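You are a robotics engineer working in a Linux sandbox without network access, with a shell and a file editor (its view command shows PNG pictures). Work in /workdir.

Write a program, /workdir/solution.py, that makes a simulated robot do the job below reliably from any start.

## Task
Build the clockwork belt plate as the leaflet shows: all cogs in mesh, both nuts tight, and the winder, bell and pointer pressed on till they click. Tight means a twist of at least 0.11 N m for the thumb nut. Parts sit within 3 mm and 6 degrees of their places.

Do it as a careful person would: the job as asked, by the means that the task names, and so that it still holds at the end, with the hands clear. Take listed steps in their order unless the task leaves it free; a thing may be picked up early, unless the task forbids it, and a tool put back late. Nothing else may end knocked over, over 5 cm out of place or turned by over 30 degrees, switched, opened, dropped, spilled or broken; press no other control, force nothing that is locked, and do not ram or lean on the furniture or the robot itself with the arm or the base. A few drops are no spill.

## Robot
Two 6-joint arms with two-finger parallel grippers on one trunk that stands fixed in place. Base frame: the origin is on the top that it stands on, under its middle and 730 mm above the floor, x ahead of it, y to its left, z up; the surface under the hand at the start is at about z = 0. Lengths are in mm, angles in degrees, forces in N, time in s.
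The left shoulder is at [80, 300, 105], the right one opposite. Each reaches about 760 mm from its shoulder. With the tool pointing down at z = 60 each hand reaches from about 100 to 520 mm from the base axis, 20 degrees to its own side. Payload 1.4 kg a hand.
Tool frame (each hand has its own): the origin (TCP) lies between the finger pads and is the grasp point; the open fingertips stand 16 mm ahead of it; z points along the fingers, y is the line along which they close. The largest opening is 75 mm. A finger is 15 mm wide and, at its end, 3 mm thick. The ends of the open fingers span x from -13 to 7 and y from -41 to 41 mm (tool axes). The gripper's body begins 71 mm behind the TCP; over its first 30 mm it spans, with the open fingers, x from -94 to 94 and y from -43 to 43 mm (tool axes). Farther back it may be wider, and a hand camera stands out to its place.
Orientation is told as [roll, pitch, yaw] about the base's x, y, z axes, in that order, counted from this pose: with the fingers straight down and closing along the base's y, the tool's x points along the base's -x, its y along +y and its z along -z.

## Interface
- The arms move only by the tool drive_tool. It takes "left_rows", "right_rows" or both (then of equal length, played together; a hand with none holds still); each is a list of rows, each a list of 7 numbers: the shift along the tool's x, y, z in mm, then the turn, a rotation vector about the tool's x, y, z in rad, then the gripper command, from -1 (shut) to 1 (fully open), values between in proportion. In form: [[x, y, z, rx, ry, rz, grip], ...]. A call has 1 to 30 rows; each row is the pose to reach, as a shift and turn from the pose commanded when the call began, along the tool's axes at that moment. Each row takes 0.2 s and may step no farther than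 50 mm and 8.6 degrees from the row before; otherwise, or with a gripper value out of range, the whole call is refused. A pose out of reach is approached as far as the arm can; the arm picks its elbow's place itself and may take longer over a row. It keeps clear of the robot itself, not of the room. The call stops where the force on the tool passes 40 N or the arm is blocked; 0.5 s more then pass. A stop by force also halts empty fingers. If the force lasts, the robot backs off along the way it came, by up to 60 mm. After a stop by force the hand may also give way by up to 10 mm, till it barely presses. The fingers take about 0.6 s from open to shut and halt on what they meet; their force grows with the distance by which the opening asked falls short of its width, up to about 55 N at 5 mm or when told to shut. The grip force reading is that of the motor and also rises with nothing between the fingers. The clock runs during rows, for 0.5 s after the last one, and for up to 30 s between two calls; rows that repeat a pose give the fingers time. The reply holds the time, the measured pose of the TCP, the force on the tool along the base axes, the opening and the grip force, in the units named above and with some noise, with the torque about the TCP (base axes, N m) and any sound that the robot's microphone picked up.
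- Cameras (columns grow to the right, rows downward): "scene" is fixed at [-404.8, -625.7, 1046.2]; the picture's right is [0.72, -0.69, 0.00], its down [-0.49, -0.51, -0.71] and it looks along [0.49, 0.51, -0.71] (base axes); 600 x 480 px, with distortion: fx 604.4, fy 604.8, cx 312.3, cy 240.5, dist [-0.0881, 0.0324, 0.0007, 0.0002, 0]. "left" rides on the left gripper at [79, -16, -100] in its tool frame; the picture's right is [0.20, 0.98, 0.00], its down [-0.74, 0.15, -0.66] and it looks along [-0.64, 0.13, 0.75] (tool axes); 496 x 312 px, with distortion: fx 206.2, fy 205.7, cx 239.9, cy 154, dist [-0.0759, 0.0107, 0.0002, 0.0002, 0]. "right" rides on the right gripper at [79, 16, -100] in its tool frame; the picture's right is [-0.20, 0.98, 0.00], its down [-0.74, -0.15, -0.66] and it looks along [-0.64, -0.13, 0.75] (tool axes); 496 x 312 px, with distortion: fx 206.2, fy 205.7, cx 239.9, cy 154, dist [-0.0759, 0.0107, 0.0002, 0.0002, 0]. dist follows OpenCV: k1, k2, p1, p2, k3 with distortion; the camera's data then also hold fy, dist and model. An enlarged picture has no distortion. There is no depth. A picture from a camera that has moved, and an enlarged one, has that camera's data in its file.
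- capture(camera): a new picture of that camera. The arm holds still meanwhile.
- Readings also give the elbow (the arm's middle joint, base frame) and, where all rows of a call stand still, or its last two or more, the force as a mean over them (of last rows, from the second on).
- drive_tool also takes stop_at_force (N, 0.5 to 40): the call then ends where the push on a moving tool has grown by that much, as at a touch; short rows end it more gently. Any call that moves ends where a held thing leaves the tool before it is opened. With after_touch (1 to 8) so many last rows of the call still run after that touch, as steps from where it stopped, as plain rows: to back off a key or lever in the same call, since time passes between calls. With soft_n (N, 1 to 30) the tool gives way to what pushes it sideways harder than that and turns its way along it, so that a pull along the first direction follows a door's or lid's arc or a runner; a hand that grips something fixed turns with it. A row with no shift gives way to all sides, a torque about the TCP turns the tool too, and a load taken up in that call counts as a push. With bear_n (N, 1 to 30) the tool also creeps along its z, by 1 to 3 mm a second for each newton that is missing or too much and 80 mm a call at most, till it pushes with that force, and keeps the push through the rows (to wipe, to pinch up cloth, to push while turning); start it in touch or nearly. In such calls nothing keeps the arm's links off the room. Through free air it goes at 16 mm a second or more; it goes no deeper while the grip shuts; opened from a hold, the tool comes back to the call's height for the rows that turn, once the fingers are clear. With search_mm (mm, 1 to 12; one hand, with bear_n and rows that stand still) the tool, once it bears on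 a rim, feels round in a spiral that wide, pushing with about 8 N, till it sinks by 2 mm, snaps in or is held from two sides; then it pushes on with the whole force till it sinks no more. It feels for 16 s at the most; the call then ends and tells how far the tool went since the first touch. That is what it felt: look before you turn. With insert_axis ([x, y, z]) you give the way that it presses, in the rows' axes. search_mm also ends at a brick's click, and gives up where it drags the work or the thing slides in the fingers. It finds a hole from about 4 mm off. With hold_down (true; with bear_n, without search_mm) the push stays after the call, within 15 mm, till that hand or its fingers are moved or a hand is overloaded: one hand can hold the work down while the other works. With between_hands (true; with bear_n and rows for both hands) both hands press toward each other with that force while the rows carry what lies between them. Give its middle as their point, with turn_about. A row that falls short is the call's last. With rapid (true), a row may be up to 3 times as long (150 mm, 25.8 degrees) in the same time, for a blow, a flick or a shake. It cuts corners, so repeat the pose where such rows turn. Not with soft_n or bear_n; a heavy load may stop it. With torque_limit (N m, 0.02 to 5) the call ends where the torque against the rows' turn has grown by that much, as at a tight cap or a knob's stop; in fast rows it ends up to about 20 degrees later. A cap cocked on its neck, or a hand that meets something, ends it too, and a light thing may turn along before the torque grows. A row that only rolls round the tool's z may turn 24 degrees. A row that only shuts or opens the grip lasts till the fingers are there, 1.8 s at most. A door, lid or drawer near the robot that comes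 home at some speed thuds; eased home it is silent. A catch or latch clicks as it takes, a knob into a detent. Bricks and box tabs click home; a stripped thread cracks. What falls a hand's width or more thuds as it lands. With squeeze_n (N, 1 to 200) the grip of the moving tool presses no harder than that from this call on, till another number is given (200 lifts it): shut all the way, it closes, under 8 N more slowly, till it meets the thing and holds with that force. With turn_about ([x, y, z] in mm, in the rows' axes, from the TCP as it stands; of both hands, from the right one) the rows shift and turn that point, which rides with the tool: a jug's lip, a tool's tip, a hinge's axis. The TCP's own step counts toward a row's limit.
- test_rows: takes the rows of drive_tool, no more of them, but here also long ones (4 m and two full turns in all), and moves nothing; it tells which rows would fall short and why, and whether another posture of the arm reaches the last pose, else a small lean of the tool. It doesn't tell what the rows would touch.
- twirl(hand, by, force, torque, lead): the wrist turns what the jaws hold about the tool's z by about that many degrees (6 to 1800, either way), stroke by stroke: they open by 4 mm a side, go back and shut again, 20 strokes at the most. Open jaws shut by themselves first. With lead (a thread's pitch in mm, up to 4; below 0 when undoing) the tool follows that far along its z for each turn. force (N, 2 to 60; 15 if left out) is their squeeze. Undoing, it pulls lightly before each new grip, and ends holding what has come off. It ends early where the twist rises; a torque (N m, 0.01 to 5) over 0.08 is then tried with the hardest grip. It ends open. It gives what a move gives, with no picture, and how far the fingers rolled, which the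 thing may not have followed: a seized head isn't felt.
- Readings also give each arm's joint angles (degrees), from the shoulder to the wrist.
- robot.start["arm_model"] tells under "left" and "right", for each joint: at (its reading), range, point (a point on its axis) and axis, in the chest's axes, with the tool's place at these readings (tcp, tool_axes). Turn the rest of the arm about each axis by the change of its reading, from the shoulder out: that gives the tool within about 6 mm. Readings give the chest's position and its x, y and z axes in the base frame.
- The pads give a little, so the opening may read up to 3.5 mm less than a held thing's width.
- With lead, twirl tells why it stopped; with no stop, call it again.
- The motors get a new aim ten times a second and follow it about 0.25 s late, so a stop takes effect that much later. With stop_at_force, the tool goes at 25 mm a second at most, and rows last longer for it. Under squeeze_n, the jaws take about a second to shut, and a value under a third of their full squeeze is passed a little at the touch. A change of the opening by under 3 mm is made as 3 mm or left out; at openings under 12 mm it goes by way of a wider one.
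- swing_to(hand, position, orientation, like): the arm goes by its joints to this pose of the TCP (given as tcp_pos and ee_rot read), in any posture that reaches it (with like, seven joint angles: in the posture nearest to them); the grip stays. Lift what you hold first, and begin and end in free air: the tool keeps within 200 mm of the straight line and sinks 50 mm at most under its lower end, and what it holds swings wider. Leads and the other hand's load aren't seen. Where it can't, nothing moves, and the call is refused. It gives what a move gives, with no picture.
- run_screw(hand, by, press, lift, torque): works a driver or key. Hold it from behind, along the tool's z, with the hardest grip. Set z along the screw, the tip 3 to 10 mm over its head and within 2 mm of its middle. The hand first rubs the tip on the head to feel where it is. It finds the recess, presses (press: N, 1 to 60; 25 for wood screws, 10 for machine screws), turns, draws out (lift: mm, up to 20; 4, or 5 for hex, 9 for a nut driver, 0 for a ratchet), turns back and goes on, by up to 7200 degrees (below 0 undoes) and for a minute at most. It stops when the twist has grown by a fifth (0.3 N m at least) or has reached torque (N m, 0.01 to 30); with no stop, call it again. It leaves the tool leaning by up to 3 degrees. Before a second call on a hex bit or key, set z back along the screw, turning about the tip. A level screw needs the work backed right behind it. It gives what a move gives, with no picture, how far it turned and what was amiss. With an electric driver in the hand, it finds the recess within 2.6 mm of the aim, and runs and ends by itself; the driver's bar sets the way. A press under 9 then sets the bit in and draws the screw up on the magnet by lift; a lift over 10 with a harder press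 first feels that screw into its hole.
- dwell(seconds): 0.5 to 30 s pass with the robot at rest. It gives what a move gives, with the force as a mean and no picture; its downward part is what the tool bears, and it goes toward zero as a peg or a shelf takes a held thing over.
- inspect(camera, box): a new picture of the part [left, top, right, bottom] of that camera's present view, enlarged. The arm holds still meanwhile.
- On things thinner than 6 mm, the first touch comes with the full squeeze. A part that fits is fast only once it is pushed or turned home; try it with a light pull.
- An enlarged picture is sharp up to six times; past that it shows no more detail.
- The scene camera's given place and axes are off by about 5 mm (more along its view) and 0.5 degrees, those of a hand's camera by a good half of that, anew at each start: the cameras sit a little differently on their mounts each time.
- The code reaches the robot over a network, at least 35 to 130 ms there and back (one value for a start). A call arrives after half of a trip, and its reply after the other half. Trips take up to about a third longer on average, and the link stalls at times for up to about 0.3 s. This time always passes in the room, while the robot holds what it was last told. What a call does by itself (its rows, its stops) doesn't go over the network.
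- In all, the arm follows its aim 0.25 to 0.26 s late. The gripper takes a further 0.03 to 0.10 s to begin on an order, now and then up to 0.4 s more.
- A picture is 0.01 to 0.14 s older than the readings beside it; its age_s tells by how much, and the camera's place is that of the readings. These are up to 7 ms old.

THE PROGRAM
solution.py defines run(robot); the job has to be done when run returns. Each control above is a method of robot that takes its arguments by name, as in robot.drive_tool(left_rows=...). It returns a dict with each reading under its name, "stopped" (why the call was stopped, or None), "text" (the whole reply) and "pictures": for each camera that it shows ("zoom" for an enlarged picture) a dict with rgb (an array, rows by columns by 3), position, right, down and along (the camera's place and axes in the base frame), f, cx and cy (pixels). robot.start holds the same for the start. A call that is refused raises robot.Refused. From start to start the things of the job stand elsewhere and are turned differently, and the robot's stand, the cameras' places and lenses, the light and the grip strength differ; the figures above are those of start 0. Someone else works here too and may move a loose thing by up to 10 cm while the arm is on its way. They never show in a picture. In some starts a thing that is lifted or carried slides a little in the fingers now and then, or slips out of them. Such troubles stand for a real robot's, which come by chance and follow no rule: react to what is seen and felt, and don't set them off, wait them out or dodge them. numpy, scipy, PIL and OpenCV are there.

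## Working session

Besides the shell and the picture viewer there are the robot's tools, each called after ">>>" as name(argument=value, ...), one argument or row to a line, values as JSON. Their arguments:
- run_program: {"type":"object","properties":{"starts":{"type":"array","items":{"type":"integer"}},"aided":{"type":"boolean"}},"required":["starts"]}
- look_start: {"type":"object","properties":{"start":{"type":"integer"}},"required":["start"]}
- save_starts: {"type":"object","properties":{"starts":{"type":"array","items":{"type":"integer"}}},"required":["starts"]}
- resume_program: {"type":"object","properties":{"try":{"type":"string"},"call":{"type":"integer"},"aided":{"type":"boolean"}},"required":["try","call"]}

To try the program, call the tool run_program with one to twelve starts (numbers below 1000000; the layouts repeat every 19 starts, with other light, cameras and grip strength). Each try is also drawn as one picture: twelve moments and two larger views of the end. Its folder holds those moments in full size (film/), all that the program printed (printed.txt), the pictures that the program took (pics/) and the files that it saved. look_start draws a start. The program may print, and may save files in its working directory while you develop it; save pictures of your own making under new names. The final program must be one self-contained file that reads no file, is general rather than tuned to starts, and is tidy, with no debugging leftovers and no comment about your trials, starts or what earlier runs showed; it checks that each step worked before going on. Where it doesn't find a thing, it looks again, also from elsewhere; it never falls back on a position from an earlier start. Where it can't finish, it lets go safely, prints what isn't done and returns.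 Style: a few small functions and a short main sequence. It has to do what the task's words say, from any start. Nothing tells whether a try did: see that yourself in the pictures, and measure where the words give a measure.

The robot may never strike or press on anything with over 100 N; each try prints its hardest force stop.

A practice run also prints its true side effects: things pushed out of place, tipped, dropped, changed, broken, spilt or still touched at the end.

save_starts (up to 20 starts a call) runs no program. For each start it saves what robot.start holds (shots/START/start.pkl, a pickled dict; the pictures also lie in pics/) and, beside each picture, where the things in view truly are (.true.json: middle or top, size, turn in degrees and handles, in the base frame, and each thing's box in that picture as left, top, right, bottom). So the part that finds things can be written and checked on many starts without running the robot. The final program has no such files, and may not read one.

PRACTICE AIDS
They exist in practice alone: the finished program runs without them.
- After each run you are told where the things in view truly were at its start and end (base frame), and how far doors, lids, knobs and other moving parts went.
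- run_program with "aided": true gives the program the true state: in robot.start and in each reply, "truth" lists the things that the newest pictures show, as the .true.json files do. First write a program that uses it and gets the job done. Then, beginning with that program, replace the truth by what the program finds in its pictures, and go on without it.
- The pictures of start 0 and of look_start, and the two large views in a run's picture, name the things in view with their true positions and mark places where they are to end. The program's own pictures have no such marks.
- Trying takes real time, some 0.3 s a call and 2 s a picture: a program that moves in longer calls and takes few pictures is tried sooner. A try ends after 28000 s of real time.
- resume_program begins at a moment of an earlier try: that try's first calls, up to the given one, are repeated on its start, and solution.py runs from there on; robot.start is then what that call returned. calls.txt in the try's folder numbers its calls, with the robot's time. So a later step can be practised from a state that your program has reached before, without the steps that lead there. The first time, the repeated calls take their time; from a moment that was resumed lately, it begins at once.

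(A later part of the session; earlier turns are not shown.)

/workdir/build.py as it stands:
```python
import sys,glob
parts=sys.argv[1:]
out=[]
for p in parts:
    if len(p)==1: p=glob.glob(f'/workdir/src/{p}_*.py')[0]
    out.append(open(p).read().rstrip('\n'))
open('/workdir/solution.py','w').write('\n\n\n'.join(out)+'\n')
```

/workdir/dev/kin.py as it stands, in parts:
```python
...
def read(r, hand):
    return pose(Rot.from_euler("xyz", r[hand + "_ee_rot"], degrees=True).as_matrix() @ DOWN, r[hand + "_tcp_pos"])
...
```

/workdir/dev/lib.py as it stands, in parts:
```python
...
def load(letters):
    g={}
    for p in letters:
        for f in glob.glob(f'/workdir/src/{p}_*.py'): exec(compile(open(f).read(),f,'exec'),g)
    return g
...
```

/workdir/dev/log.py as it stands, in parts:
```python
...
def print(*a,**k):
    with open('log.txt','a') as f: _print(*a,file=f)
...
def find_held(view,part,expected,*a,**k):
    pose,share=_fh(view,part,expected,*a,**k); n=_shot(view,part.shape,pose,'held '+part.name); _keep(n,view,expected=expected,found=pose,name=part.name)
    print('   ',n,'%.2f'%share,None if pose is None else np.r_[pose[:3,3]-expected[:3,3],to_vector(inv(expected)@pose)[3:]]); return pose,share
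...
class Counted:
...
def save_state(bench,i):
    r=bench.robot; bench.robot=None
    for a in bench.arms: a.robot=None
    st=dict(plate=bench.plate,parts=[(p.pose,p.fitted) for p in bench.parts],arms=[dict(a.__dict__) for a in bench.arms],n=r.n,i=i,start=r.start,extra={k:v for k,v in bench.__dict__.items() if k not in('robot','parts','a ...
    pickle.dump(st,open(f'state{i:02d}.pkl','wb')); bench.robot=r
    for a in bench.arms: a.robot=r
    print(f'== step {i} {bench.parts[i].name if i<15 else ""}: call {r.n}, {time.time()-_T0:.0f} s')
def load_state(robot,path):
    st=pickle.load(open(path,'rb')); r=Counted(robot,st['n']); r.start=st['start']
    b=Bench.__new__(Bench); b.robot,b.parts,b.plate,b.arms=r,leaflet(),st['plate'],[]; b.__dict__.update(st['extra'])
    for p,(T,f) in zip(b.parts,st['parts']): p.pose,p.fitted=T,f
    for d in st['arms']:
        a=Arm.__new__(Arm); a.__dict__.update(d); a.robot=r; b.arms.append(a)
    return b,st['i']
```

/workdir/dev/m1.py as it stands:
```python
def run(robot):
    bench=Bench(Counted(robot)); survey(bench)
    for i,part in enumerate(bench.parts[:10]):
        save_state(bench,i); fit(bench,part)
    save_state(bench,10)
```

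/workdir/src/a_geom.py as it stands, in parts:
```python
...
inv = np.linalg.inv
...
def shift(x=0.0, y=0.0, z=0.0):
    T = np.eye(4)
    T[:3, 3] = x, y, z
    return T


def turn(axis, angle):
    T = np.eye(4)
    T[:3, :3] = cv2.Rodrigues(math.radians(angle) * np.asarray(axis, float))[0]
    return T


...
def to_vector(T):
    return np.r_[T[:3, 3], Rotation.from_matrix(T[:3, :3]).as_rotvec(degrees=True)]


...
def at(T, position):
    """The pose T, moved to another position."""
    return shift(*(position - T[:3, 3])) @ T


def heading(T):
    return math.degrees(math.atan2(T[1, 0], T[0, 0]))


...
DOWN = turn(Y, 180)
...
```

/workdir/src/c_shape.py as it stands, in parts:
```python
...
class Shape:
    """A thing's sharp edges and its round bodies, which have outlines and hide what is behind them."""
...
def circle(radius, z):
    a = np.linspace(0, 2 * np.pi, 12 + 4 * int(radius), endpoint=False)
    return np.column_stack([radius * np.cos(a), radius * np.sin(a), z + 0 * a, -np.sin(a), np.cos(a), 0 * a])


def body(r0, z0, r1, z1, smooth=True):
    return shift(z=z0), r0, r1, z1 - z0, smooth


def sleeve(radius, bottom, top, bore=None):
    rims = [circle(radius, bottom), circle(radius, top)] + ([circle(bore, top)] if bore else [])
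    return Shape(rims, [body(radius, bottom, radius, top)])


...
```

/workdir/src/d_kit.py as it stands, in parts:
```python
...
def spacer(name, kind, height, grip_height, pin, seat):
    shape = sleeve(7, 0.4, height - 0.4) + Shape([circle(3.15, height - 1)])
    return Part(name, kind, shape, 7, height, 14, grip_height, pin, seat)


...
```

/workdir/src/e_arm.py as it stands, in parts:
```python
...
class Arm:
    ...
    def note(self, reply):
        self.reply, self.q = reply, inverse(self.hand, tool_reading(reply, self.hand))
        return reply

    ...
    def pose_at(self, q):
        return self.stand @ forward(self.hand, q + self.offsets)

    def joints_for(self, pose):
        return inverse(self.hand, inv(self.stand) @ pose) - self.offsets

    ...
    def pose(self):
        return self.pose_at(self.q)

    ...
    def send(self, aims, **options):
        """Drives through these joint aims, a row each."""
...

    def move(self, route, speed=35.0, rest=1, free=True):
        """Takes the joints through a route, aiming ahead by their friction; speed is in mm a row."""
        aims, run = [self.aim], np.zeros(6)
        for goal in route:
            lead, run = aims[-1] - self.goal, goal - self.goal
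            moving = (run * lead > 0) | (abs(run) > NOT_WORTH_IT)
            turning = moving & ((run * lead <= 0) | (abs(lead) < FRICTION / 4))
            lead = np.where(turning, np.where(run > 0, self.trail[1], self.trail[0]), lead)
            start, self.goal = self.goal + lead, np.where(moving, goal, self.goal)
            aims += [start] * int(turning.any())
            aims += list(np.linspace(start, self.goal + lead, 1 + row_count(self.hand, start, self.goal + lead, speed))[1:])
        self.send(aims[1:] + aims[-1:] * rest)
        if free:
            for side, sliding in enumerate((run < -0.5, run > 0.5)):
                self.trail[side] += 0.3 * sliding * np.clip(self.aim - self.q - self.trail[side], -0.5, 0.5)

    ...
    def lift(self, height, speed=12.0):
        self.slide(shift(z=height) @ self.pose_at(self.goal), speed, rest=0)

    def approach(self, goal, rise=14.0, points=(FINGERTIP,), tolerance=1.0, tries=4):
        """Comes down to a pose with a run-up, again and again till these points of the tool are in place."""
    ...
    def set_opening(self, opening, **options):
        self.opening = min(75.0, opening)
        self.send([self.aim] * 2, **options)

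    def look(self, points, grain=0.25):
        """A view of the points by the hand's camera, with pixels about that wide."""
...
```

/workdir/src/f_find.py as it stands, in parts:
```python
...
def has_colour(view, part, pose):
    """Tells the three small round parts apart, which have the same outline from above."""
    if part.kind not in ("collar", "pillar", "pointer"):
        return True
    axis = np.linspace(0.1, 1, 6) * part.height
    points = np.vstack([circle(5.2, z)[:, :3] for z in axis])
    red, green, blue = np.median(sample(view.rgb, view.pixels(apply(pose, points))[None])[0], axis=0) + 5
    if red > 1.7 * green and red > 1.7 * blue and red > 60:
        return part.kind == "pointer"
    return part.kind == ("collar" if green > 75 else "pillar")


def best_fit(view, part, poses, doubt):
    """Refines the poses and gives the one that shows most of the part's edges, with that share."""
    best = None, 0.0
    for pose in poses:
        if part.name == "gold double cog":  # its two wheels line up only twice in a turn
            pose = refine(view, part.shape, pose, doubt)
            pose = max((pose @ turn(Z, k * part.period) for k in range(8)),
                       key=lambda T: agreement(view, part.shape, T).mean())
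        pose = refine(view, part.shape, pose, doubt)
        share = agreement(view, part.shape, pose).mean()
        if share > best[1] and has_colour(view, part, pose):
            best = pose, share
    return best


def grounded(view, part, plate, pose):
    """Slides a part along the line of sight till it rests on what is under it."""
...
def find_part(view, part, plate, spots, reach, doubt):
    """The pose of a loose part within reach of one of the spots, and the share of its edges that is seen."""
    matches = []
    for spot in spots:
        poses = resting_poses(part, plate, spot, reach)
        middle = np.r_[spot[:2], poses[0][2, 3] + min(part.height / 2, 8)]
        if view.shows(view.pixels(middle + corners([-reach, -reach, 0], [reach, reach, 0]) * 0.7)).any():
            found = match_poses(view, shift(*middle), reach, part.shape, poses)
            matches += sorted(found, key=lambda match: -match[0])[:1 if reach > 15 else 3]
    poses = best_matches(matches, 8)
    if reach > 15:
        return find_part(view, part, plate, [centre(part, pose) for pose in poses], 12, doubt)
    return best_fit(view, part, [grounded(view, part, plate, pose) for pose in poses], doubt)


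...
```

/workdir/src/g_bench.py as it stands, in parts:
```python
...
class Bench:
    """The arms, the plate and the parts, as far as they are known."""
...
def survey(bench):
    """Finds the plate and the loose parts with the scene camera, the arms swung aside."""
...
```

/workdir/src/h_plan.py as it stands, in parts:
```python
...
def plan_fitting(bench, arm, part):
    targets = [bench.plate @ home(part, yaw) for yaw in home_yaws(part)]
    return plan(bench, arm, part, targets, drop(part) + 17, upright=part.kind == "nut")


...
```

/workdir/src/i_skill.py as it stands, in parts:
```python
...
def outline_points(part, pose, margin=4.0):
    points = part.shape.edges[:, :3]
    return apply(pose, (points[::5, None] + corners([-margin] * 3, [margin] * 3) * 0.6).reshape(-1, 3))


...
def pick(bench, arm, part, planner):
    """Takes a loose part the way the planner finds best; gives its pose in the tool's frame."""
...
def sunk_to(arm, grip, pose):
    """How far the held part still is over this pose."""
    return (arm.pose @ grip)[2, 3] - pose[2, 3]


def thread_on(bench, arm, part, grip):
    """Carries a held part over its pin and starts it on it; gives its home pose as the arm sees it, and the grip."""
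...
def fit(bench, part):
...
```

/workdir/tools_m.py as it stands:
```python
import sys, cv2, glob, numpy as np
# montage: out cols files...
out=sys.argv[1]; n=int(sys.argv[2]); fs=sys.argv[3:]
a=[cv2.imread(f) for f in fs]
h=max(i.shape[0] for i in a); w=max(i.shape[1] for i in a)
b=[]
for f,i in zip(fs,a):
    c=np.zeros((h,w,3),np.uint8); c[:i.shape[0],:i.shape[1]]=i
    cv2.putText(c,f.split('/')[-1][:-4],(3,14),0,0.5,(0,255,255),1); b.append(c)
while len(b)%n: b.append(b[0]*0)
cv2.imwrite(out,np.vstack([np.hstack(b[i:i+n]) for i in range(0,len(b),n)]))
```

View /workdir/view/a.png

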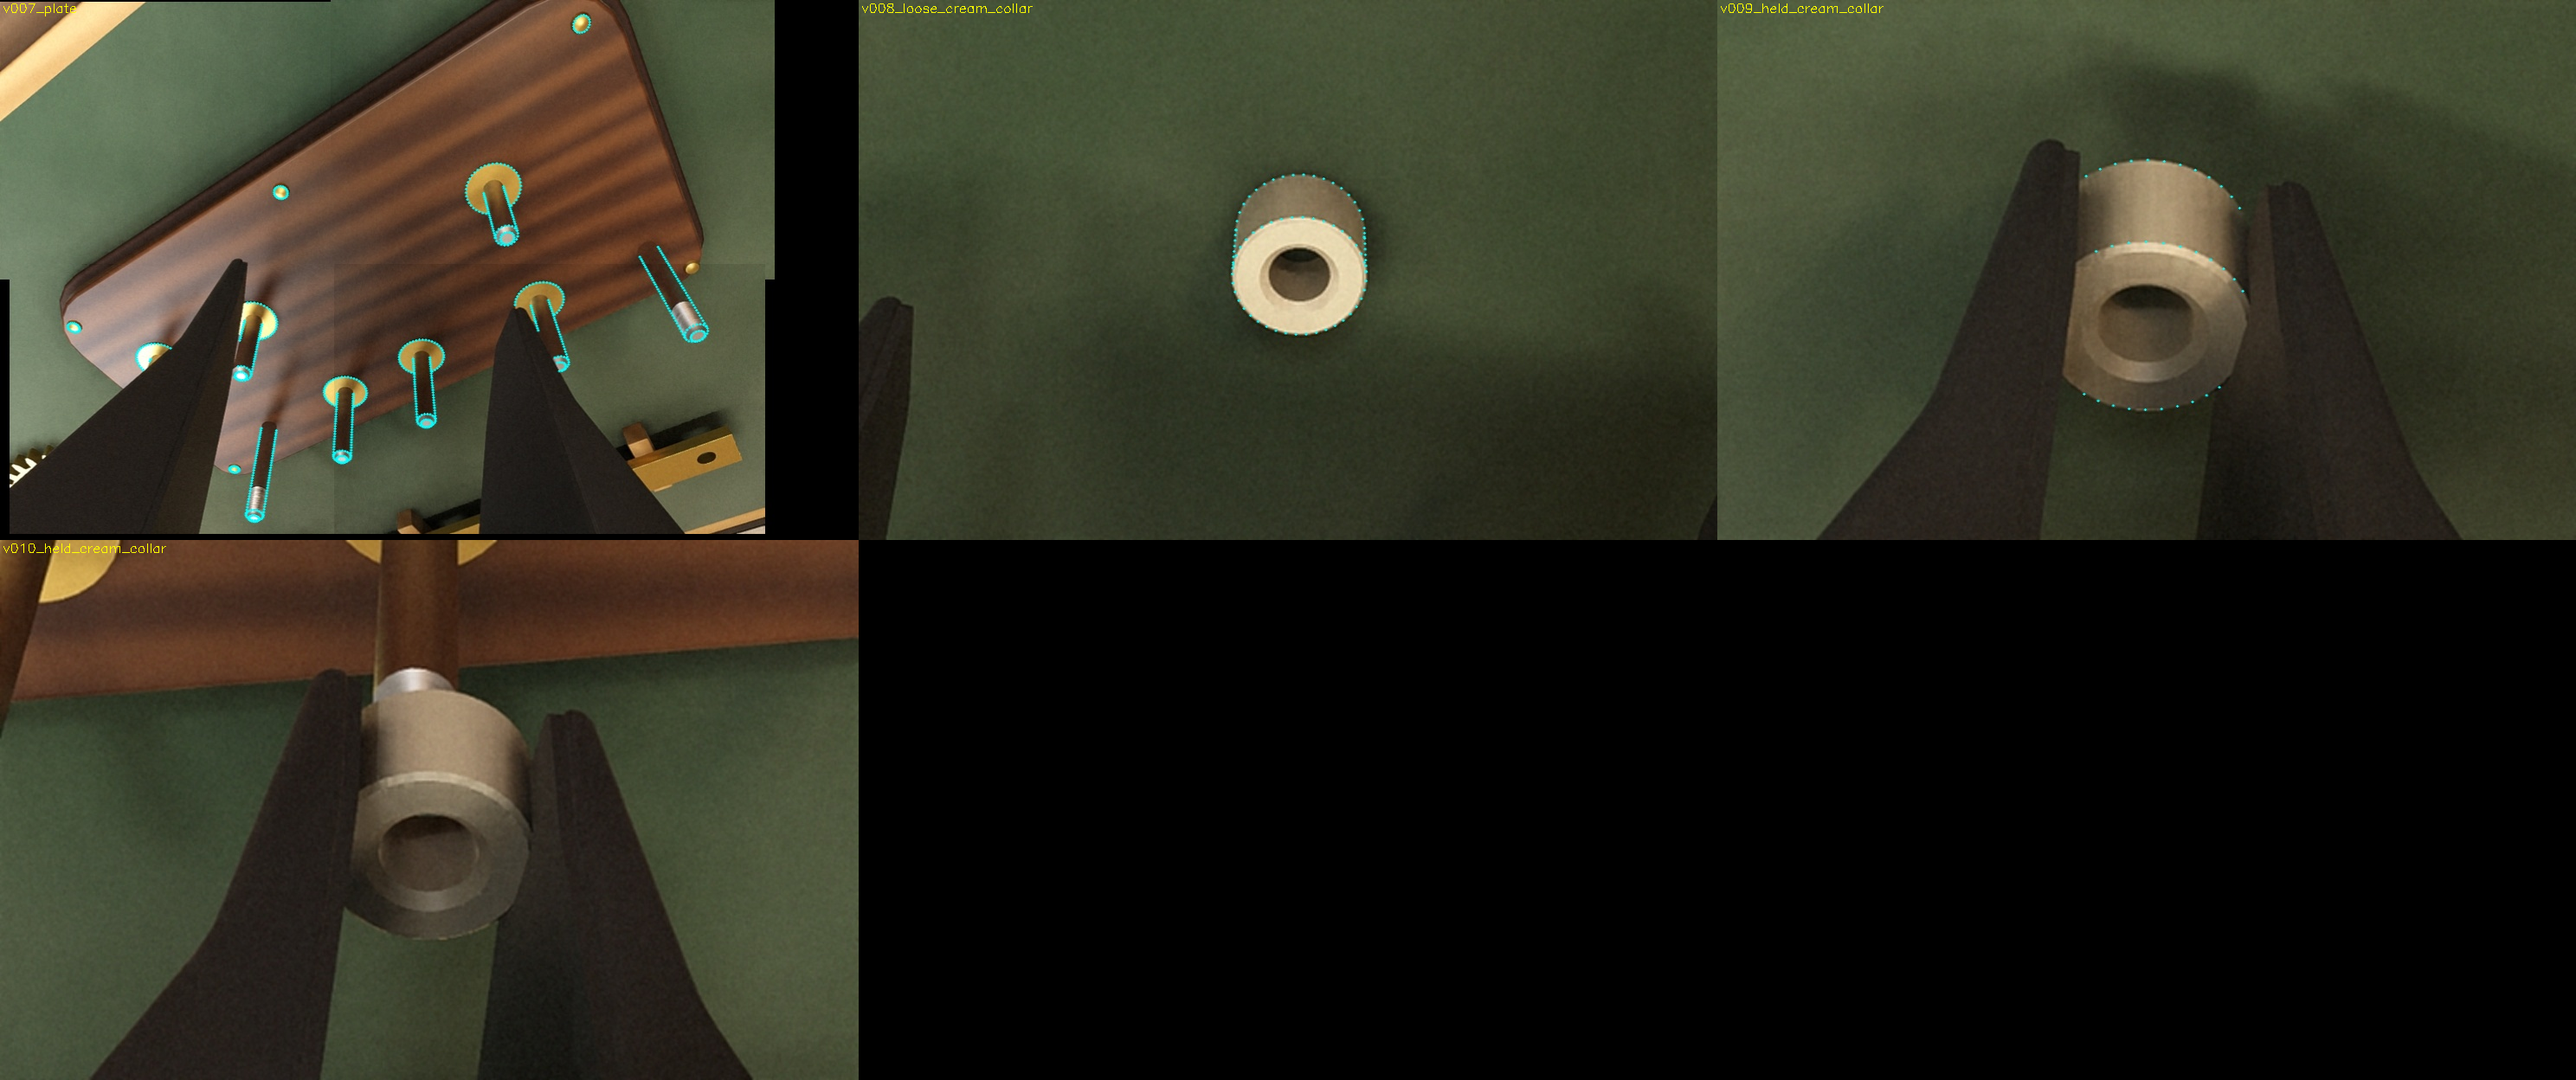

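```bash
cd /workdir && python3 - <<'E'
import re
s=open('src/f_find.py').read()
s=s.replace('''    return part.kind == ("collar" if green > 75 else "pillar")''','''    return green > 50 if part.kind == "collar" else green < 100 and part.kind == "pillar"''')
s=s.replace("if share > best[1] and has_colour(view, part, pose):","if share > best[1]:")
s=s.replace('''    return best_fit(view, part, [grounded(view, part, plate, pose) for pose in poses], doubt)''','''    poses = [grounded(view, part, plate, pose) for pose in poses]
    return best_fit(view, part, [pose for pose in poses if has_colour(view, part, pose)], doubt)''')
open('src/f_find.py','w').write(s)
s=open('src/d_kit.py').read()
s=s.replace('''    shape = sleeve(7, 0.4, height - 0.4) + Shape([circle(3.15, height - 1)])
''','''    shape = Shape([circle(7, 0.4), circle(7, height - 0.4), circle(3.15, height - 1)], [body(7, 0.4, 7, height - 1)])
''')
open('src/d_kit.py','w').write(s)
open('tools_m.py','w').write('''import sys, cv2, glob, numpy as np
# montage: cols width files...
n=int(sys.argv[1]); W=int(sys.argv[2]); fs=sys.argv[3:]
a=[cv2.imread(f) for f in fs]
a=[cv2.resize(i,None,fx=W/i.shape[1],fy=W/i.shape[1],interpolation=cv2.INTER_AREA) for i in a]
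h=min(max(i.shape[0] for i in a),int(W*.85)); b=[]
for f,i in zip(fs,a):
    c=np.zeros((h,W,3),np.uint8); c[:i.shape[0]]=i[:h]
    cv2.putText(c,f.split('/')[-1][:-4],(3,14),0,0.45,(0,255,255),1); b.append(c)
while len(b)%n: b.append(b[0]*0)
cv2.imwrite('/workdir/view/a.png',np.vstack([np.hstack(b[i:i+n]) for i in range(0,len(b),n)]))
''')
open('dev/r.py','w').write('''def run(robot):
    bench,first=load_state(robot,'/workdir/runs/STATE')
    for i,part in list(enumerate(bench.parts))[first:LAST]:
        save_state(bench,i); fit(bench,part)
    save_state(bench,LAST)
''')
open('res.sh','w').write('''#!/bin/bash
# res.sh rundir step last [template]
sed "s#STATE#$1/state$(printf %02d $2).pkl#; s#LAST#$3#" /workdir/dev/${4:-r}.py > /workdir/dev/_r.py
cd /workdir && python3 build.py $(ls src/*.py) dev/log.py dev/_r.py && grep "== step $2 " runs/$1/log.txt
''')
E
chmod +x res.sh; ./res.sh 013_start9 0 10
```

```text
== step 0 cream collar: call 29, 66 s
```

>>> resume_program(
  try="013_start9",
  call=29,
)

```text
start 9: the program ran to its end; ended at 354 s after 229 calls; force stops 0; side effects: none; picture: runs/014_start9/film.png
truly, at the start (base frame, mm): belt plate middle [317.0, 150.0, 36.0], turned -90.0 degrees; large gold cog middle [345.0, -25.0, 18.0], turned 36.0 degrees; copper double cog middle [233.0, -39.0, 22.0], turned 47.0 degrees; middle silver cog middle [256.0, 341.0, 17.0], turned -35.0 degrees; gold double cog middle [345.0, 315.0, 22.0], turned 92.0 degrees; single copper cog middle [292.0, 454.0, 18.0], turned 45.0 degrees; small silver cog middle [375.0, -157.0, 18.0], turned 167.0 degrees; cream collar middle [424.0, 297.0, 14.0], turned -90.0 degrees; bridge bar middle [455.0, 150.0, 22.0], turned -90.0 degrees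; black pillar middle [512.0, 399.0, 23.0], turned 172.0 degrees; black pillar middle [434.0, 40.0, 23.0], turned 2.0 degrees; thumb nut middle [502.0, 274.0, 16.0], turned 45.0 degrees; thumb nut middle [237.0, -155.0, 16.0], turned -1.0 degrees; butterfly winder middle [474.0, -101.0, 14.0], turned -143.0 degrees; silver bell middle [365.0, 474.0, 18.0], turned 1.0 degrees; red pointer middle [495.0, 72.0, 16.0], turned 103.0 degrees
truly, at the end (base frame, mm): belt plate middle [317.0, 150.0, 36.0], turned -90.0 degrees; large gold cog middle [305.0, 203.0, 29.0], turned 74.0 degrees; copper double cog middle [350.0, 199.0, 33.0], turned 96.0 degrees; middle silver cog middle [350.0, 153.0, 38.0], turned -75.0 degrees; gold double cog middle [350.0, 120.0, 33.0], turned 66.0 degrees; single copper cog middle [305.0, 113.0, 29.0], turned -35.0 degrees; small silver cog middle [301.0, 72.0, 29.0], turned -176.0 degrees; cream collar middle [350.0, 154.0, 25.0], turned -117.0 degrees; bridge bar middle [350.0, 159.0, 49.0], turned -90.0 degrees; black pillar middle [350.0, 236.0, 33.0], turned 68.0 degrees; black pillar middle [350.0, 84.0, 33.0], turned -14.0 degrees; thumb nut middle [502.0, 274.0, 16.0], turned 45.0 degrees; thumb nut middle [237.0, -155.0, 16.0], turned -1.0 degrees; butterfly winder middle [474.0, -101.0, 14.0], turned -142.0 degrees; silver bell middle [365.0, 474.0, 18.0], turned 1.0 degrees; red pointer middle [495.0, 72.0, 16.0], turned 103.0 degrees
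```

```bash
cd /workdir/runs/014_start9 && sed 's/np.float64//g; s/array//g; s/  */ /g' log.txt; ls film
```

```text
== step 0 cream collar: call 29, 21 s
cream collar [419.37 302.35 8.95] [(1.3), inf]
 v001_plate 0.81 [324.62 134.14 4.77 -3.07 -2.58 0.61] 861
 v002_plate 0.74 [317.05 153.59 -0.47 -0.41 -0.18 0.38] 855
 v003_plate 0.84 [316.16 154. 0.22 0.03 -0.04 0.86] 941
 v004_plate 0.75 [316.46 154.05 2.16 -0.29 -0.04 0.42] 956
 v005_plate 0.80 [315.73 153.99 -0.31 0.05 -0.1 0.62] 860
 errors left [-0.15 -0.53 1.34 3.19 1.4 -0.43 13.2 0.71 -0.19 -0.63 -3.81 -2.64 -0.14 0.05 0.03] [([ 0.04, -0. , -0.15]), ([-0.15, 0.06, 0.13]), ([-0.01, 0.02, -0.03])]
 v006_loose_cream_collar 0.98 (([416.48, 302.32, 9.35]), 0.6)
 v007_held_cream_collar 0.88 [ 0.76 -0.02 0.19 0.58 0.03 -1.97]
 v008_held_cream_collar 0.68 [ 0.18 -0.11 -0.43 -0.29 0.39 -0.58]
 v009_plate 0.80 [313.89 153.09 0.66 0.11 0.02 0.35] 967
 aim [[ 0.04 0.36 -1.04]]
 depth 7.791540327198685 [ 0.58 -0.09]
 seat 0 -0.7571085104092141 [0.5, 0.0, 5.4]
 v010_held_cream_collar 0.61 [ 0.27 -0.09 2.41 -0.51 2.68 -0.6 ]
 check 0.61 [ 0.27 0.06 2.41 -0.51 2.68 -0.6 ]
== step 1 large gold cog: call 74, 118 s
large gold cog [342.54 -20.85 9.73] [(0.5), inf]
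 v011_loose_large_gold_cog 0.96 (([343.48, -21.12, 12.68]), 0.7)
 v012_held_large_gold_cog 0.94 [-0.25 0.2 -0.1 -0.41 0.03 -1.13]
 v013_held_large_gold_cog 0.94 [-0.05 -0.02 0.05 0.03 0. -0.01]
 v014_plate 0.76 [313.03 153.52 -0.24 0.22 0.28 0.2 ] 826
 aim [[-0.05 0.25 2.1 ]]
 depth 6.730496897018256 [ 0.48 -0.15]
 seat 0 -0.018108889297888453 [0.1, 0.4, 4.2]
 v015_held_large_gold_cog 0.90 [ 2.14 -1.17 0.9 -0.68 -0.39 -1.17]
 check 0.90 [ 0.68 -2.34 0.92 -0.68 -0.39 -1.17]
== step 2 copper double cog: call 93, 173 s
copper double cog [230.76 -35.53 9.26] [(0.4), inf]
 v016_loose_copper_double_cog 0.94 (([230.76, -34.63, 13.26]), 0.8)
 v017_held_copper_double_cog 0.93 [ 0.06 -0.7 0.06 -1.07 0.45 0.08]
 v018_held_copper_double_cog 0.91 [-0.28 -0.02 0.33 0.07 -0.02 0.03]
 v019_plate 0.78 [313.57 152.42 0.02 -0.05 0.13 0.07] 1007
 aim [[-0.77 -0.08 0.59]]
 depth 7.054076000934344 [-0.07 0.43]
 seat 0 -0.13552539830471488 [-0.4, 0.1, 4.9]
 v020_held_copper_double_cog 0.90 [-0.59 1.48 1.03 -0.02 -0.37 0.17]
 check 0.90 [ 0.99 1.26 1.03 -0.02 -0.37 0.17]
== step 3 gold double cog: call 114, 236 s
gold double cog [340.04 319.4 8.85] [(0.3), inf]
 v021_loose_gold_double_cog 0.85 (([338.22, 319.81, 6.98]), 0.8)
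 v022_held_gold_double_cog 0.82 [ 0.21 0.41 0.05 0.65 -0.53 -0.67]
 v023_held_gold_double_cog 0.84 [ 0.1 -0.06 -0.16 -0.01 0.13 -0.04]
 v024_plate 0.78 [314.4 152.75 0.36 -0.07 0.07 0.31] 989
 aim [[ 0.3 -0.04 2.06]]
 depth 5.964210334758562 [ 0.59 -0.08]
 seat 0 -1.2241947296238038 [0.0, -0.4, 3.0]
 v025_held_gold_double_cog 0.80 [ 3.48 -1.74 -0.49 -0.58 0.06 0.05]
 check 0.80 [-0.17 -3.89 -0.49 -0.58 0.06 0.05]
== step 4 middle silver cog: call 130, 282 s
middle silver cog [250.85 344.81 8.77] [(0.9), inf]
 v026_loose_middle_silver_cog 0.87 (([247.73, 345.25, 8.63]), 1.3)
 v027_held_middle_silver_cog 0.76 [ 0.66 0.45 -0.47 0.7 1.21 -2.01]
 v028_held_middle_silver_cog 0.85 [ 0.53 -0.12 -0.56 0.32 -0.56 -0.07]
 v029_plate 0.76 [313.82 152.15 0.11 -0.19 0.13 0.25] 1032
 aim [[ 0.21 -0.06 4.35]]
 depth 3.9626321105342193 [1.03 0.06]
 seat 0 -0.13836659468447365 [-0.4, 0.2, 1.1]
 v030_held_middle_silver_cog 0.83 [ 3.1 -0.38 -0.8 0.39 -0.19 0.06]
 check 0.83 [ 2.6 1.74 -0.79 0.39 -0.19 0.06]
== step 5 single copper cog: call 150, 339 s
single copper cog [285.89 457.92 9.17] [(0.5), inf]
 v031_loose_single_copper_cog 0.91 (([282.82, 456.63, 9.88]), 1.2)
 v032_held_single_copper_cog 0.88 [0.59 0.5 0.02 0.5 0.62 1.05]
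 v033_held_single_copper_cog 0.92 [ 0.15 -0.51 -3.36 -0.28 -1.32 1.81]
 v034_plate 0.73 [314.57 153.48 1.06 -0.14 -0.09 0.34] 826
 aim [[-0.14 0.01 4.2 ]]
 depth 4.899142081863971 [0.36 0.18]
 seat 0 -0.11659300875146528 [0.3, 0.5, 3.0]
 v035_held_single_copper_cog 0.92 [ 1.87 -0.63 0.64 0.31 -0.44 0.1 ]
 check 0.92 [ 0.98 1.71 0.63 0.31 -0.44 0.1 ]
== step 6 small silver cog: call 170, 391 s
small silver cog [ 373.83 -152.51 8.81] [(5.1), (2.0)]
 v036_loose_small_silver_cog 0.90 (([ 373.31, -158.07, 12.94]), 1.0)
 v037_held_small_silver_cog 0.75 [ 1.53 -3.07 1.79 -0.15 0.91 -5.91]
 v038_held_small_silver_cog 0.69 [-0.77 0.36 0.39 -0.24 0.41 0.33]
 v039_plate 0.71 [314.58 153.09 -0.16 -0.42 0.09 0.45] 942
 aim [[-0. -0.21 3.13]]
 depth 5.722900319375 [-0.27 0.48]
 seat 0 0.7682093797789094 [-1.3, 0.6, 5.4]
 v040_held_small_silver_cog 0.77 [ 3.64 -2.66 1.38 -0.45 -0.41 6.48]
 check 0.77 [ 3.02 -3.35 1.36 -0.45 -0.41 6.48]
== step 7 black pillar: call 188, 456 s
black pillar [506.73 405.22 8.67] [(2.6), inf]
 v041_loose_black_pillar 0.82 (([507.97, 402.26, 9.19]), 0.7)
 v042_held_black_pillar 0.72 [ 0.14 -0.03 1.13 -0.08 -0.42 -0.05]
 v043_held_black_pillar 0.60 [ 0.02 0.1 0.13 0.11 -0.22 -0. ]
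 v044_plate 0.72 [314.56 154.35 -0.74 0.34 0.37 0.34] 526
 aim [[ 1.39 -0.39 2.93]]
 depth 5.762504619782646 [ 0.54 -0.08]
 seat 0 -0.24869463935901948 [0.0, 0.3, 1.5]
 v045_held_black_pillar 0.55 [ 3.55 0.18 0.75 0.87 -0.12 -0.56]
 check 0.55 [-1.07 3.39 0.77 0.87 -0.12 -0.56]
== step 8 black pillar: call 212, 532 s
black pillar [431.51 45.4 8.71] [(2.9), (4.6)]
 v046_loose_black_pillar 0.73 (([431.72, 43.43, 8.27]), 0.8)
 v047_held_black_pillar 0.75 [-0.62 0.3 3.72 -0.33 -0.21 0.52]
 v048_held_black_pillar 0.70 [ 0.09 -0.05 -0.11 -0.05 -0.01 -0.04]
 v049_plate 0.75 [315.14 152.98 1.47 -0.16 -0.1 0.47] 872
 aim [[0.01 0.57 4.5 ]]
 depth 4.479307228073566 [ 0.11 -0.38]
 seat 0 -0.7127824500784463 [-0.8, -0.4, 1.7]
 v050_held_black_pillar 0.63 [ 3.21 -2.39 -0.78 -0.32 -0.63 -0.07]
 check 0.63 [ 3.71 -1.51 -0.79 -0.32 -0.63 -0.07]
== step 9 bridge bar: call 236, 601 s
bridge bar [451.45 155.36 19.05] [(8.5), inf]
 v051_loose_bridge_bar 0.94 (([451.39, 156.59, 19.85]), 0.6)
 v052_held_bridge_bar 0.92 [-0.06 -2.31 -0.4 0.3 0.14 -0.39]
 v053_held_bridge_bar 0.84 [ 0.02 -0.06 -0.05 -0.13 0.19 0.05]
 v054_plate 0.68 [314.31 153.44 0.28 -0.07 0.36 0.18] 564
 aim [[0.4 0.28 2.42]
 [0.18 0.27 2.54]]
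 depth 6.064780272965102 [ 0.24 -0.39]
 seat 0 -0.9768896553704565 [-0.7, 0.5, 3.0]
 v055_held_bridge_bar 0.76 [ 2.54 -0.99 0.06 0.02 0.03 0.17]
 check 0.76 [ 2.53 -1. 0.07 0.02 0.03 0.17]
== step 10 thumb nut: call 258, 651 s
00_0s.png
01_23s.png
02_47s.png
03_65s.png
04_91s.png
05_110s.png
06_139s.png
07_166s.png
08_209s.png
09_245s.png
10_303s.png
11_354s.png
```

View /workdir/runs/014_start9/film.png

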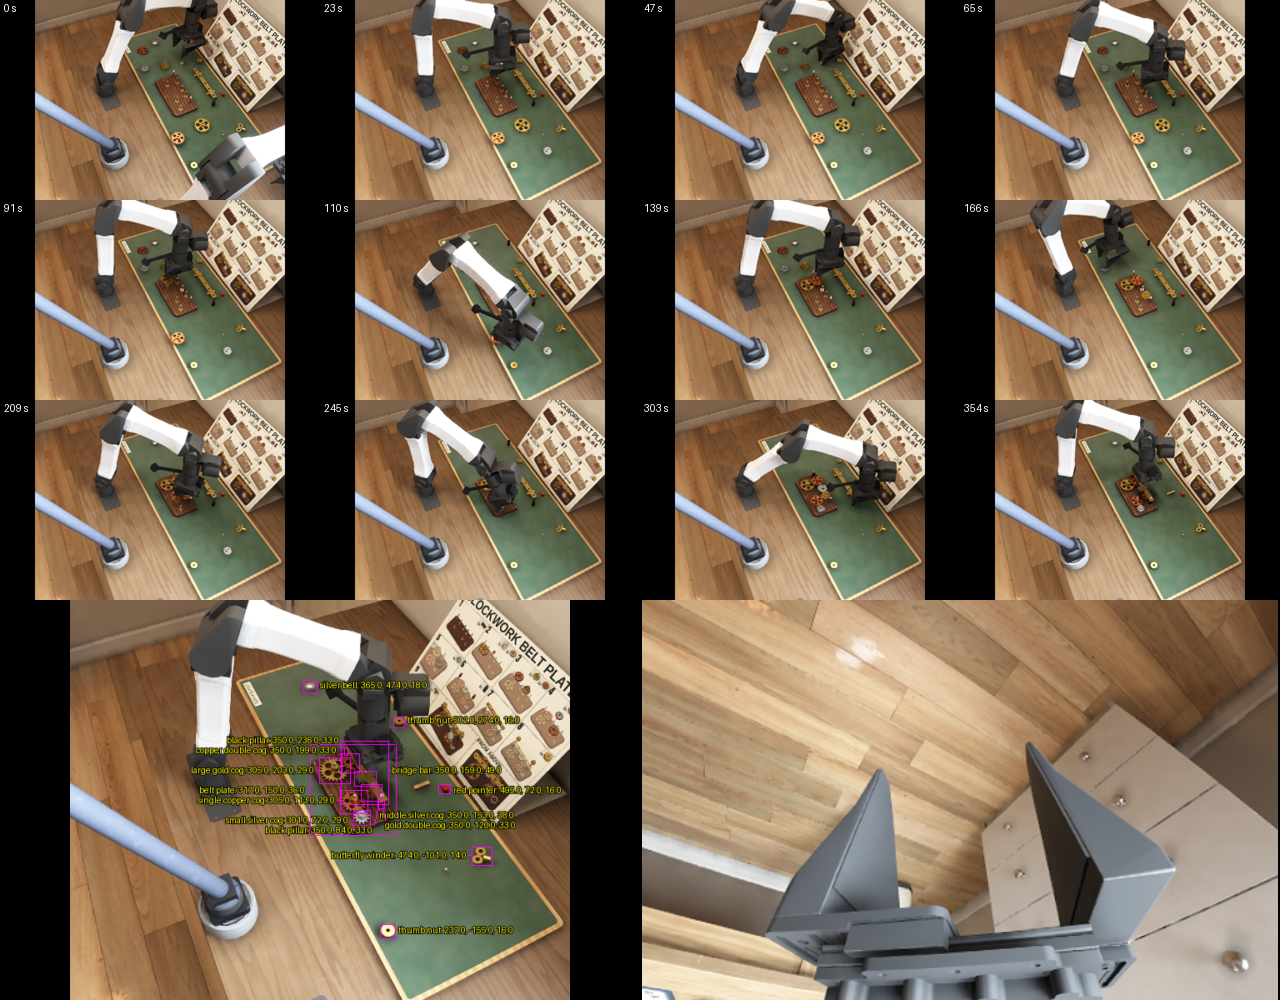

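```bash
cd /workdir && tail -n 3 runs/014_start9/calls.txt | cut -c1-200; cat > dev/x1.py <<'E'
def run(robot):
    bench,first=load_state(robot,'/workdir/runs/STATE')
    part=bench.parts[first]
    plans = [(plan_fitting(bench, arm, part)[0], arm) for arm in bench.arms]
    print(plans)
    arm = min(plans, key=lambda option: option[0] + 4 * (option[1].goal[0] < -130))[1]
    grip = pick(bench, arm, part, lambda: plan_fitting(bench, arm, part))
    target, grip = thread_on(bench, arm, part, grip)
    print('grip',to_vector(inv(DOWN)@grip), 'q',arm.q)
    bench.x=target,grip,arm.hand
    save_state(bench,20)
    for k in range(4):
        r=arm.note(bench.robot.twirl(hand=arm.hand,by=720,force=15,torque=0.14,lead=1.0))
        print(r['text'].split('\n')[:3], arm.width,'sunk',sunk_to(arm,grip,target),(arm.pose@grip-target)[:2,3],arm.q, r['left_force'],r['left_torque'])
        expected=at(target,(arm.pose@grip)[:3,3])
        view=arm.look(outline_points(part,expected,12),.15); find_held(view,part,expected)
E
./res.sh 014_start9 10 11 x1
```

```text
256 354.0 s drive_tool
257 354.3 s inspect
258 354.3 s inspect
== step 10 thumb nut: call 258, 651 s
```

>>> resume_program(
  try="014_start9",
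  call=258,
)

```text
start 9: the program crashed; ended at 363 s after 2 calls; force stops 0; side effects: none; picture: runs/015_start9/film.png
truly, at the start (base frame, mm): belt plate middle [317.0, 150.0, 36.0], turned -90.0 degrees; large gold cog middle [345.0, -25.0, 18.0], turned 36.0 degrees; copper double cog middle [233.0, -39.0, 22.0], turned 47.0 degrees; middle silver cog middle [256.0, 341.0, 17.0], turned -35.0 degrees; gold double cog middle [345.0, 315.0, 22.0], turned 92.0 degrees; single copper cog middle [292.0, 454.0, 18.0], turned 45.0 degrees; small silver cog middle [375.0, -157.0, 18.0], turned 167.0 degrees; cream collar middle [424.0, 297.0, 14.0], turned -90.0 degrees; bridge bar middle [455.0, 150.0, 22.0], turned -90.0 degrees; black pillar middle [512.0, 399.0, 23.0], turned 172.0 degrees; black pillar middle [434.0, 40.0, 23.0], turned 2.0 degrees; thumb nut middle [502.0, 274.0, 16.0], turned 45.0 degrees; thumb nut middle [237.0, -155.0, 16.0], turned -1.0 degrees; butterfly winder middle [474.0, -101.0, 14.0], turned -143.0 degrees; silver bell middle [365.0, 474.0, 18.0], turned 1.0 degrees; red pointer middle [495.0, 72.0, 16.0], turned 103.0 degrees
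truly, at the end (base frame, mm): belt plate middle [318.0, 150.0, 36.0], turned -90.0 degrees; copper double cog middle [351.0, 199.0, 33.0], turned 97.0 degrees; small silver cog middle [255.0, 99.0, 21.0], turned -81.0 degrees; bridge bar middle [455.0, 150.0, 22.0], turned -90.0 degrees; black pillar middle [358.0, 297.0, 16.0], turned 2.0 degrees; black pillar middle [434.0, 40.0, 23.0], turned 2.0 degrees; thumb nut middle [502.0, 274.0, 16.0], turned 45.0 degrees; thumb nut middle [256.0, -227.0, 16.0], turned -3.0 degrees; butterfly winder middle [474.0, -101.0, 14.0], turned -142.0 degrees; silver bell middle [365.0, 474.0, 18.0], turned 1.0 degrees; red pointer middle [495.0, 72.0, 16.0], turned 103.0 degrees; green project board middle [370.0, 150.0, 10.0], turned -90.0 degrees
Traceback (most recent call last):
  File "solution.py", line 1279, in run
    grip = pick(bench, arm, part, lambda: plan_fitting(bench, arm, part))
  File "solution.py", line 1076, in pick
    raise Trouble(f"the {part.name} is not where it was")
<run_path>.Trouble: the thumb nut is not where it was
```

```bash
cd /workdir && python3 - <<'E'
s=open('dev/x1.py').read()
s=s.replace("""    bench,first=load_state(robot,'/workdir/runs/STATE')
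    part=bench.parts[first]
""","""    bench=Bench(Counted(robot)); survey(bench)
    for i in 7,8,9:
        save_state(bench,i); fit(bench,bench.parts[i])
    save_state(bench,10)
    part=min(bench.parts[10:12],key=lambda p:-p.pose[1,3])
""")
open('dev/x1.py','w').write(s)
E
python3 build.py src/*.py dev/log.py dev/x1.py; cat > lg.sh <<'E'
#!/bin/bash
# lg.sh run [from-pattern]
d=$(ls -d /workdir/runs/$1* | head -1)
sed -n "/${2:-.}/,\$p" $d/log.txt | sed 's/np.float64//g; s/array//g; s/  */ /g; s/\(\.[0-9][0-9]\)[0-9]*/\1/g'
E
chmod +x lg.sh
```

```text
(no output)
```

>>> run_program(
  starts=[9],
)

```text
start 9: the program ran to its end; ended at 279 s after 145 calls; force stops 0; side effects: cw bridge is still touched; picture: runs/016_start9/film.png
truly, at the start (base frame, mm): belt plate middle [317.0, 150.0, 36.0], turned -90.0 degrees; large gold cog middle [345.0, -25.0, 18.0], turned 36.0 degrees; copper double cog middle [233.0, -39.0, 22.0], turned 47.0 degrees; middle silver cog middle [256.0, 341.0, 17.0], turned -35.0 degrees; gold double cog middle [345.0, 315.0, 22.0], turned 92.0 degrees; single copper cog middle [292.0, 454.0, 18.0], turned 45.0 degrees; small silver cog middle [375.0, -157.0, 18.0], turned 167.0 degrees; cream collar middle [424.0, 297.0, 14.0], turned -90.0 degrees; bridge bar middle [455.0, 150.0, 22.0], turned -90.0 degrees; black pillar middle [512.0, 399.0, 23.0], turned 172.0 degrees; black pillar middle [434.0, 40.0, 23.0], turned 2.0 degrees; thumb nut middle [502.0, 274.0, 16.0], turned 45.0 degrees; thumb nut middle [237.0, -155.0, 16.0], turned -1.0 degrees; butterfly winder middle [474.0, -101.0, 14.0], turned -143.0 degrees; silver bell middle [365.0, 474.0, 18.0], turned 1.0 degrees; red pointer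 middle [495.0, 72.0, 16.0], turned 103.0 degrees
truly, at the end (base frame, mm): belt plate middle [361.0, 162.0, 36.0], turned -110.0 degrees; large gold cog middle [345.0, -25.0, 18.0], turned 36.0 degrees; copper double cog middle [233.0, -39.0, 22.0], turned 47.0 degrees; middle silver cog middle [256.0, 341.0, 17.0], turned -35.0 degrees; gold double cog middle [345.0, 315.0, 22.0], turned 92.0 degrees; single copper cog middle [292.0, 454.0, 18.0], turned 45.0 degrees; small silver cog middle [375.0, -157.0, 18.0], turned 167.0 degrees; cream collar middle [424.0, 297.0, 14.0], turned -90.0 degrees; bridge bar middle [396.0, 160.0, 49.0], turned -110.0 degrees; black pillar middle [369.0, 89.0, 33.0], turned -19.0 degrees; thumb nut middle [369.0, 89.0, 63.0], turned -9.0 degrees; thumb nut middle [237.0, -155.0, 16.0], turned -2.0 degrees; butterfly winder middle [474.0, -101.0, 14.0], turned -143.0 degrees; silver bell middle [365.0, 474.0, 18.0], turned 1.0 degrees; red pointer middle [495.0, 72.0, 16.0], turned 103.0 degrees; green project board middle [370.0, 150.0, 10.0], turned -90.0 degrees
```

```bash
cd /workdir && ./lg.sh 016 "step 10"; ls runs/016_start9/*.jpg | tail -n 8 | xargs python3 tools_m.py 4 400
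```

```text
== step 10 thumb nut: call 120, 298 s
[((0.47), <<run_path>.Arm object at 0x7f72027b56a0>), (inf, <<run_path>.Arm object at 0x7f7201d1de50>)]
 v023_loose_thumb_nut 0.86 (([499.22, 279.43, 9.27]), 0.5)
 v024_held_thumb_nut 0.77 [-0.11 -0.06 0.64 -1.47 -0.53 1.91]
 v025_held_thumb_nut 0.86 [ 0.14 -0.03 -0.14 0.19 -0.13 0.05]
 v026_plate 0.75 [315.1 152.85 1.59 -0.46 -0.49 0.37] 704
 aim [[0.24 0.16 2.31]]
 depth 6.29 [ 0.52 -0.25]
grip [ 1.77 0.02 -20.38 -1.12 -1.24 2.06] q [39.43 27.15 80.69 68.66 89.8 -6.56]
== step 20 : call 137, 350 s
 ! 138 twirl the twist at the wrist rose to the torque asked for ['fingers rolled: 318.0', 'strokes: 5', 'stopped: the twist at the wrist rose to the torque asked for']
['time: 239.4', 'left_tcp_pos: [357.7, 80.1, 67.3]', 'left_ee_rot: [-2.0, 0.0, -0.4]'] 36.1 sunk -8.39 [12.35 6.79] [32.1 29.81 80. 69.14 88.3 31.72] [0.6, -0.3, 0.7] [-0.01, 0.02, -0.03]
 v027_held_thumb_nut 0.14 [ 3.49 5.28 4.15 -1.63 4.35 -0.28]
 ! 140 twirl the twist at the wrist rose to the torque asked for ['fingers rolled: 4.0', 'strokes: 2', 'stopped: the twist at the wrist rose to the torque asked for']
['time: 253.1', 'left_tcp_pos: [353.4, 80.8, 65.1]', 'left_ee_rot: [-2.6, 0.4, -7.2]'] 35.3 sunk -10.32 [7.96 7.23] [32.66 29.82 80.56 68.85 87.48 25.48] [-0.1, 0.0, -0.5] [0.01, 0.01, 0.01]
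 v028_held_thumb_nut 0.13 [-7.33 4.04 -3.85 -2.4 8.01 -0.66]
 ! 142 twirl the twist at the wrist rose to the torque asked for ['fingers rolled: 5.0', 'strokes: 2', 'stopped: the twist at the wrist rose to the torque asked for']
['time: 265.9', 'left_tcp_pos: [350.4, 83.1, 66.2]', 'left_ee_rot: [-2.3, 0.3, -19.0]'] 35.4 sunk -8.68 [5.21 9.61] [33.91 30.12 79.83 69.74 87.7 14.92] [0.5, -0.7, 0.9] [0.03, 0.04, -0.02]
 v029_held_thumb_nut 0.13 [-5.41 6.27 -3.01 -2.72 -0.78 -0.65]
 ! 144 twirl the twist at the wrist rose to the torque asked for ['fingers rolled: 5.0', 'strokes: 2', 'stopped: the twist at the wrist rose to the torque asked for']
['time: 278.6', 'left_tcp_pos: [348.5, 86.3, 67.9]', 'left_ee_rot: [-2.3, 0.4, -30.2]'] 35.5 sunk -6.56 [ 3.36 12.78] [34.88 30.17 79.39 70.65 87.68 4.68] [-0.7, 0.2, -0.4] [0.01, 0.04, -0.01]
 v030_held_thumb_nut 0.12 [-5.19 8.59 -1.65 0.72 8.25 -0.62]
```

View /workdir/view/a.png

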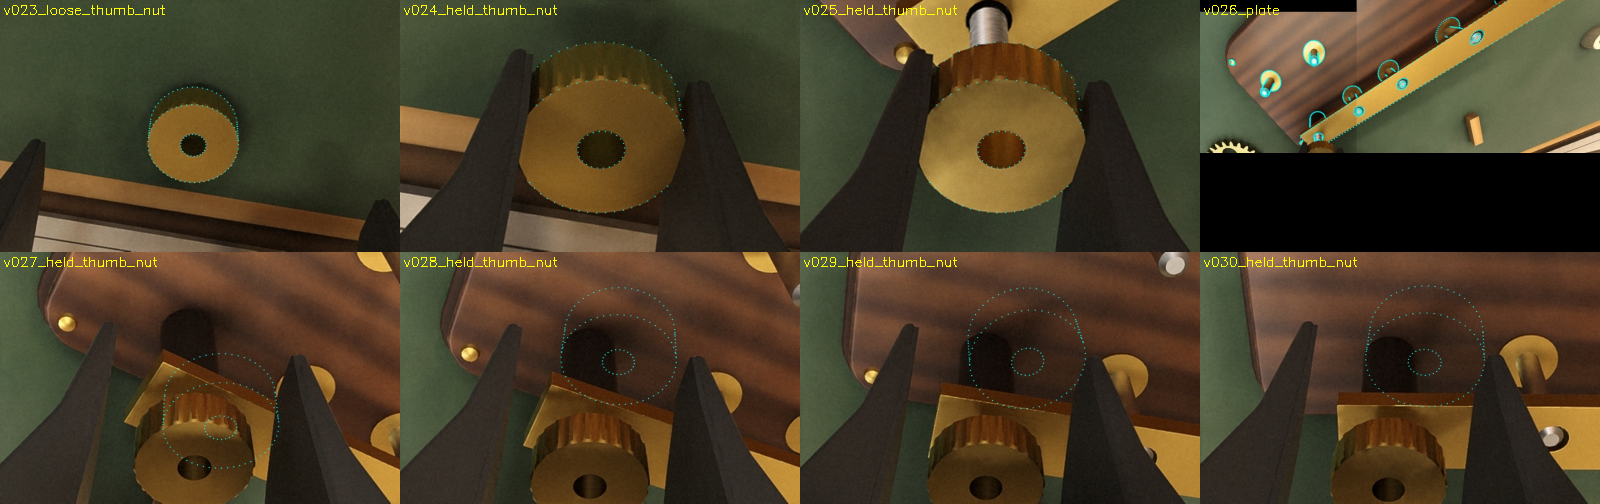

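```bash
cd /workdir && python3 - <<'E'
s=open('dev/log.py').read()
s+='''def truth(robot,*names):
    r=robot.capture(camera='left'); r2=robot.capture(camera='scene'); seen=[]
    T=r.get('truth',[]),r2.get('truth',[])
    for t in T:
        for o in (t if isinstance(t,list) else t.get('things',[])):
            line=(o['name'],o.get('middle'),o.get('turn'))
            if any(n in o['name'] for n in names) and line not in seen: seen.append(line)
    print('    truth',seen)
'''
open('dev/log.py','w').write(s)
s=open('src/e_arm.py').read()
s=s.replace("def move(self, route, speed=35.0, rest=1, free=True):","def move(self, route, speed=35.0, rest=1, free=True, **options):")
s=s.replace("self.send(aims[1:] + aims[-1:] * rest)","self.send(aims[1:] + aims[-1:] * rest, **options)")
open('src/e_arm.py','w').write(s)
E
python3 -c "
import json,glob;f=sorted(glob.glob('shots/9/pics/*.true.json'))[0];d=json.load(open(f));print(type(d), str(d)[:600])"
cat > dev/x2.py <<'E'
def run(robot):
    bench,first=load_state(robot,'/workdir/runs/STATE'); robot=bench.robot
    target,grip,hand=bench.x; arm=bench.arms[0]; part=bench.parts[11]
    truth(robot,'nut','plate')
    for k in range(7):
        axis=(arm.pose@grip)[:3,3]; start=arm.pose; 
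        total=int((100-arm.q[5])//40)*40 if arm.joints_for(at(turn(Z,-5)@start,start[:3,3]))[5]>arm.q[5] else int((100+arm.q[5])//40)*40
        for a in range(40,total+1,40):
            route=[arm.joints_for(shift(*axis)@shift(z=-1.0-b/360)@turn(Z,-b)@shift(*-axis)@start) for b in np.arange(a-32,a+1,8)]
            try: arm.move(route,free=False,rest=1,torque_limit=.25)
            except Trouble as e: print(e); break
            print(k,a,'lag',arm.aim-arm.q,'off',(arm.pose@grip)[:3,3]-axis,arm.reply['left_force'],arm.reply['left_torque'])
        truth(robot,'nut','plate')
        nut=shift(*(arm.pose@grip)[:3,3])
        arm.set_opening(36); arm.lift(14)
        back=shift(*nut[:3,3])@turn(Z,a+(80 if k==0 else 0))@inv(nut)
        end=shift(z=14)@arm.pose
        here=arm.pose_at(arm.goal)
        arm.move([arm.joints_for(nut@turn(Z,b)@inv(nut)@here) for b in np.linspace(0,a+(80 if k==0 else 0),8)[1:]])
        view=arm.look(outline_points(part,nut,8),.15); pose,share=find_held(view,part,nut,(3,3,3,.3,.3,1))
        if share>.5: nut=shift(*pose[:3,3])
        grasp=nut@shift(z=4+16)@turn(Z,heading(arm.pose@DOWN))@DOWN@shift(-1)
        arm.approach(grasp,12,tolerance=.8)
        grip=inv(arm.pose)@nut; print('regrip',grip[:3,3],arm.q)
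        arm.set_opening(0); print('after',(arm.pose@grip)[:3,3]-nut[:3,3],arm.width)
E
./res.sh 016_start9 20 11 x2
```

```text
<class 'dict'> {'time_s': 0.0, 'things': [{'name': 'belt plate', 'centre': [317.0, 150.0, 36.0], 'size': [208.0, 110.0, 54.0], 'yaw': -90.0, 'tilt': 0, 'foot_top_z': [9.0, 63.0], 'box': [-19, -20, 211, 66]}, {'name': 'large gold cog', 'centre': [345.0, -25.0, 18.0], 'size': [65.0, 65.0, 18.0], 'yaw': 36.0, 'tilt': 0, 'foot_top_z': [9.0, 27.0]}, {'name': 'copper double cog', 'centre': [233.0, -39.0, 22.0], 'size': [54.0, 54.0, 26.0], 'yaw': 47.0, 'tilt': 0, 'foot_top_z': [9.0, 35.0]}, {'name': 'middle silver cog', 'centre': [256.0, 341.0, 17.0], 'size': [44.0, 44.0, 16.0], 'yaw': -35.0, 'tilt': 0, 'foot_top_z
== step 20 : call 137, 350 s
```

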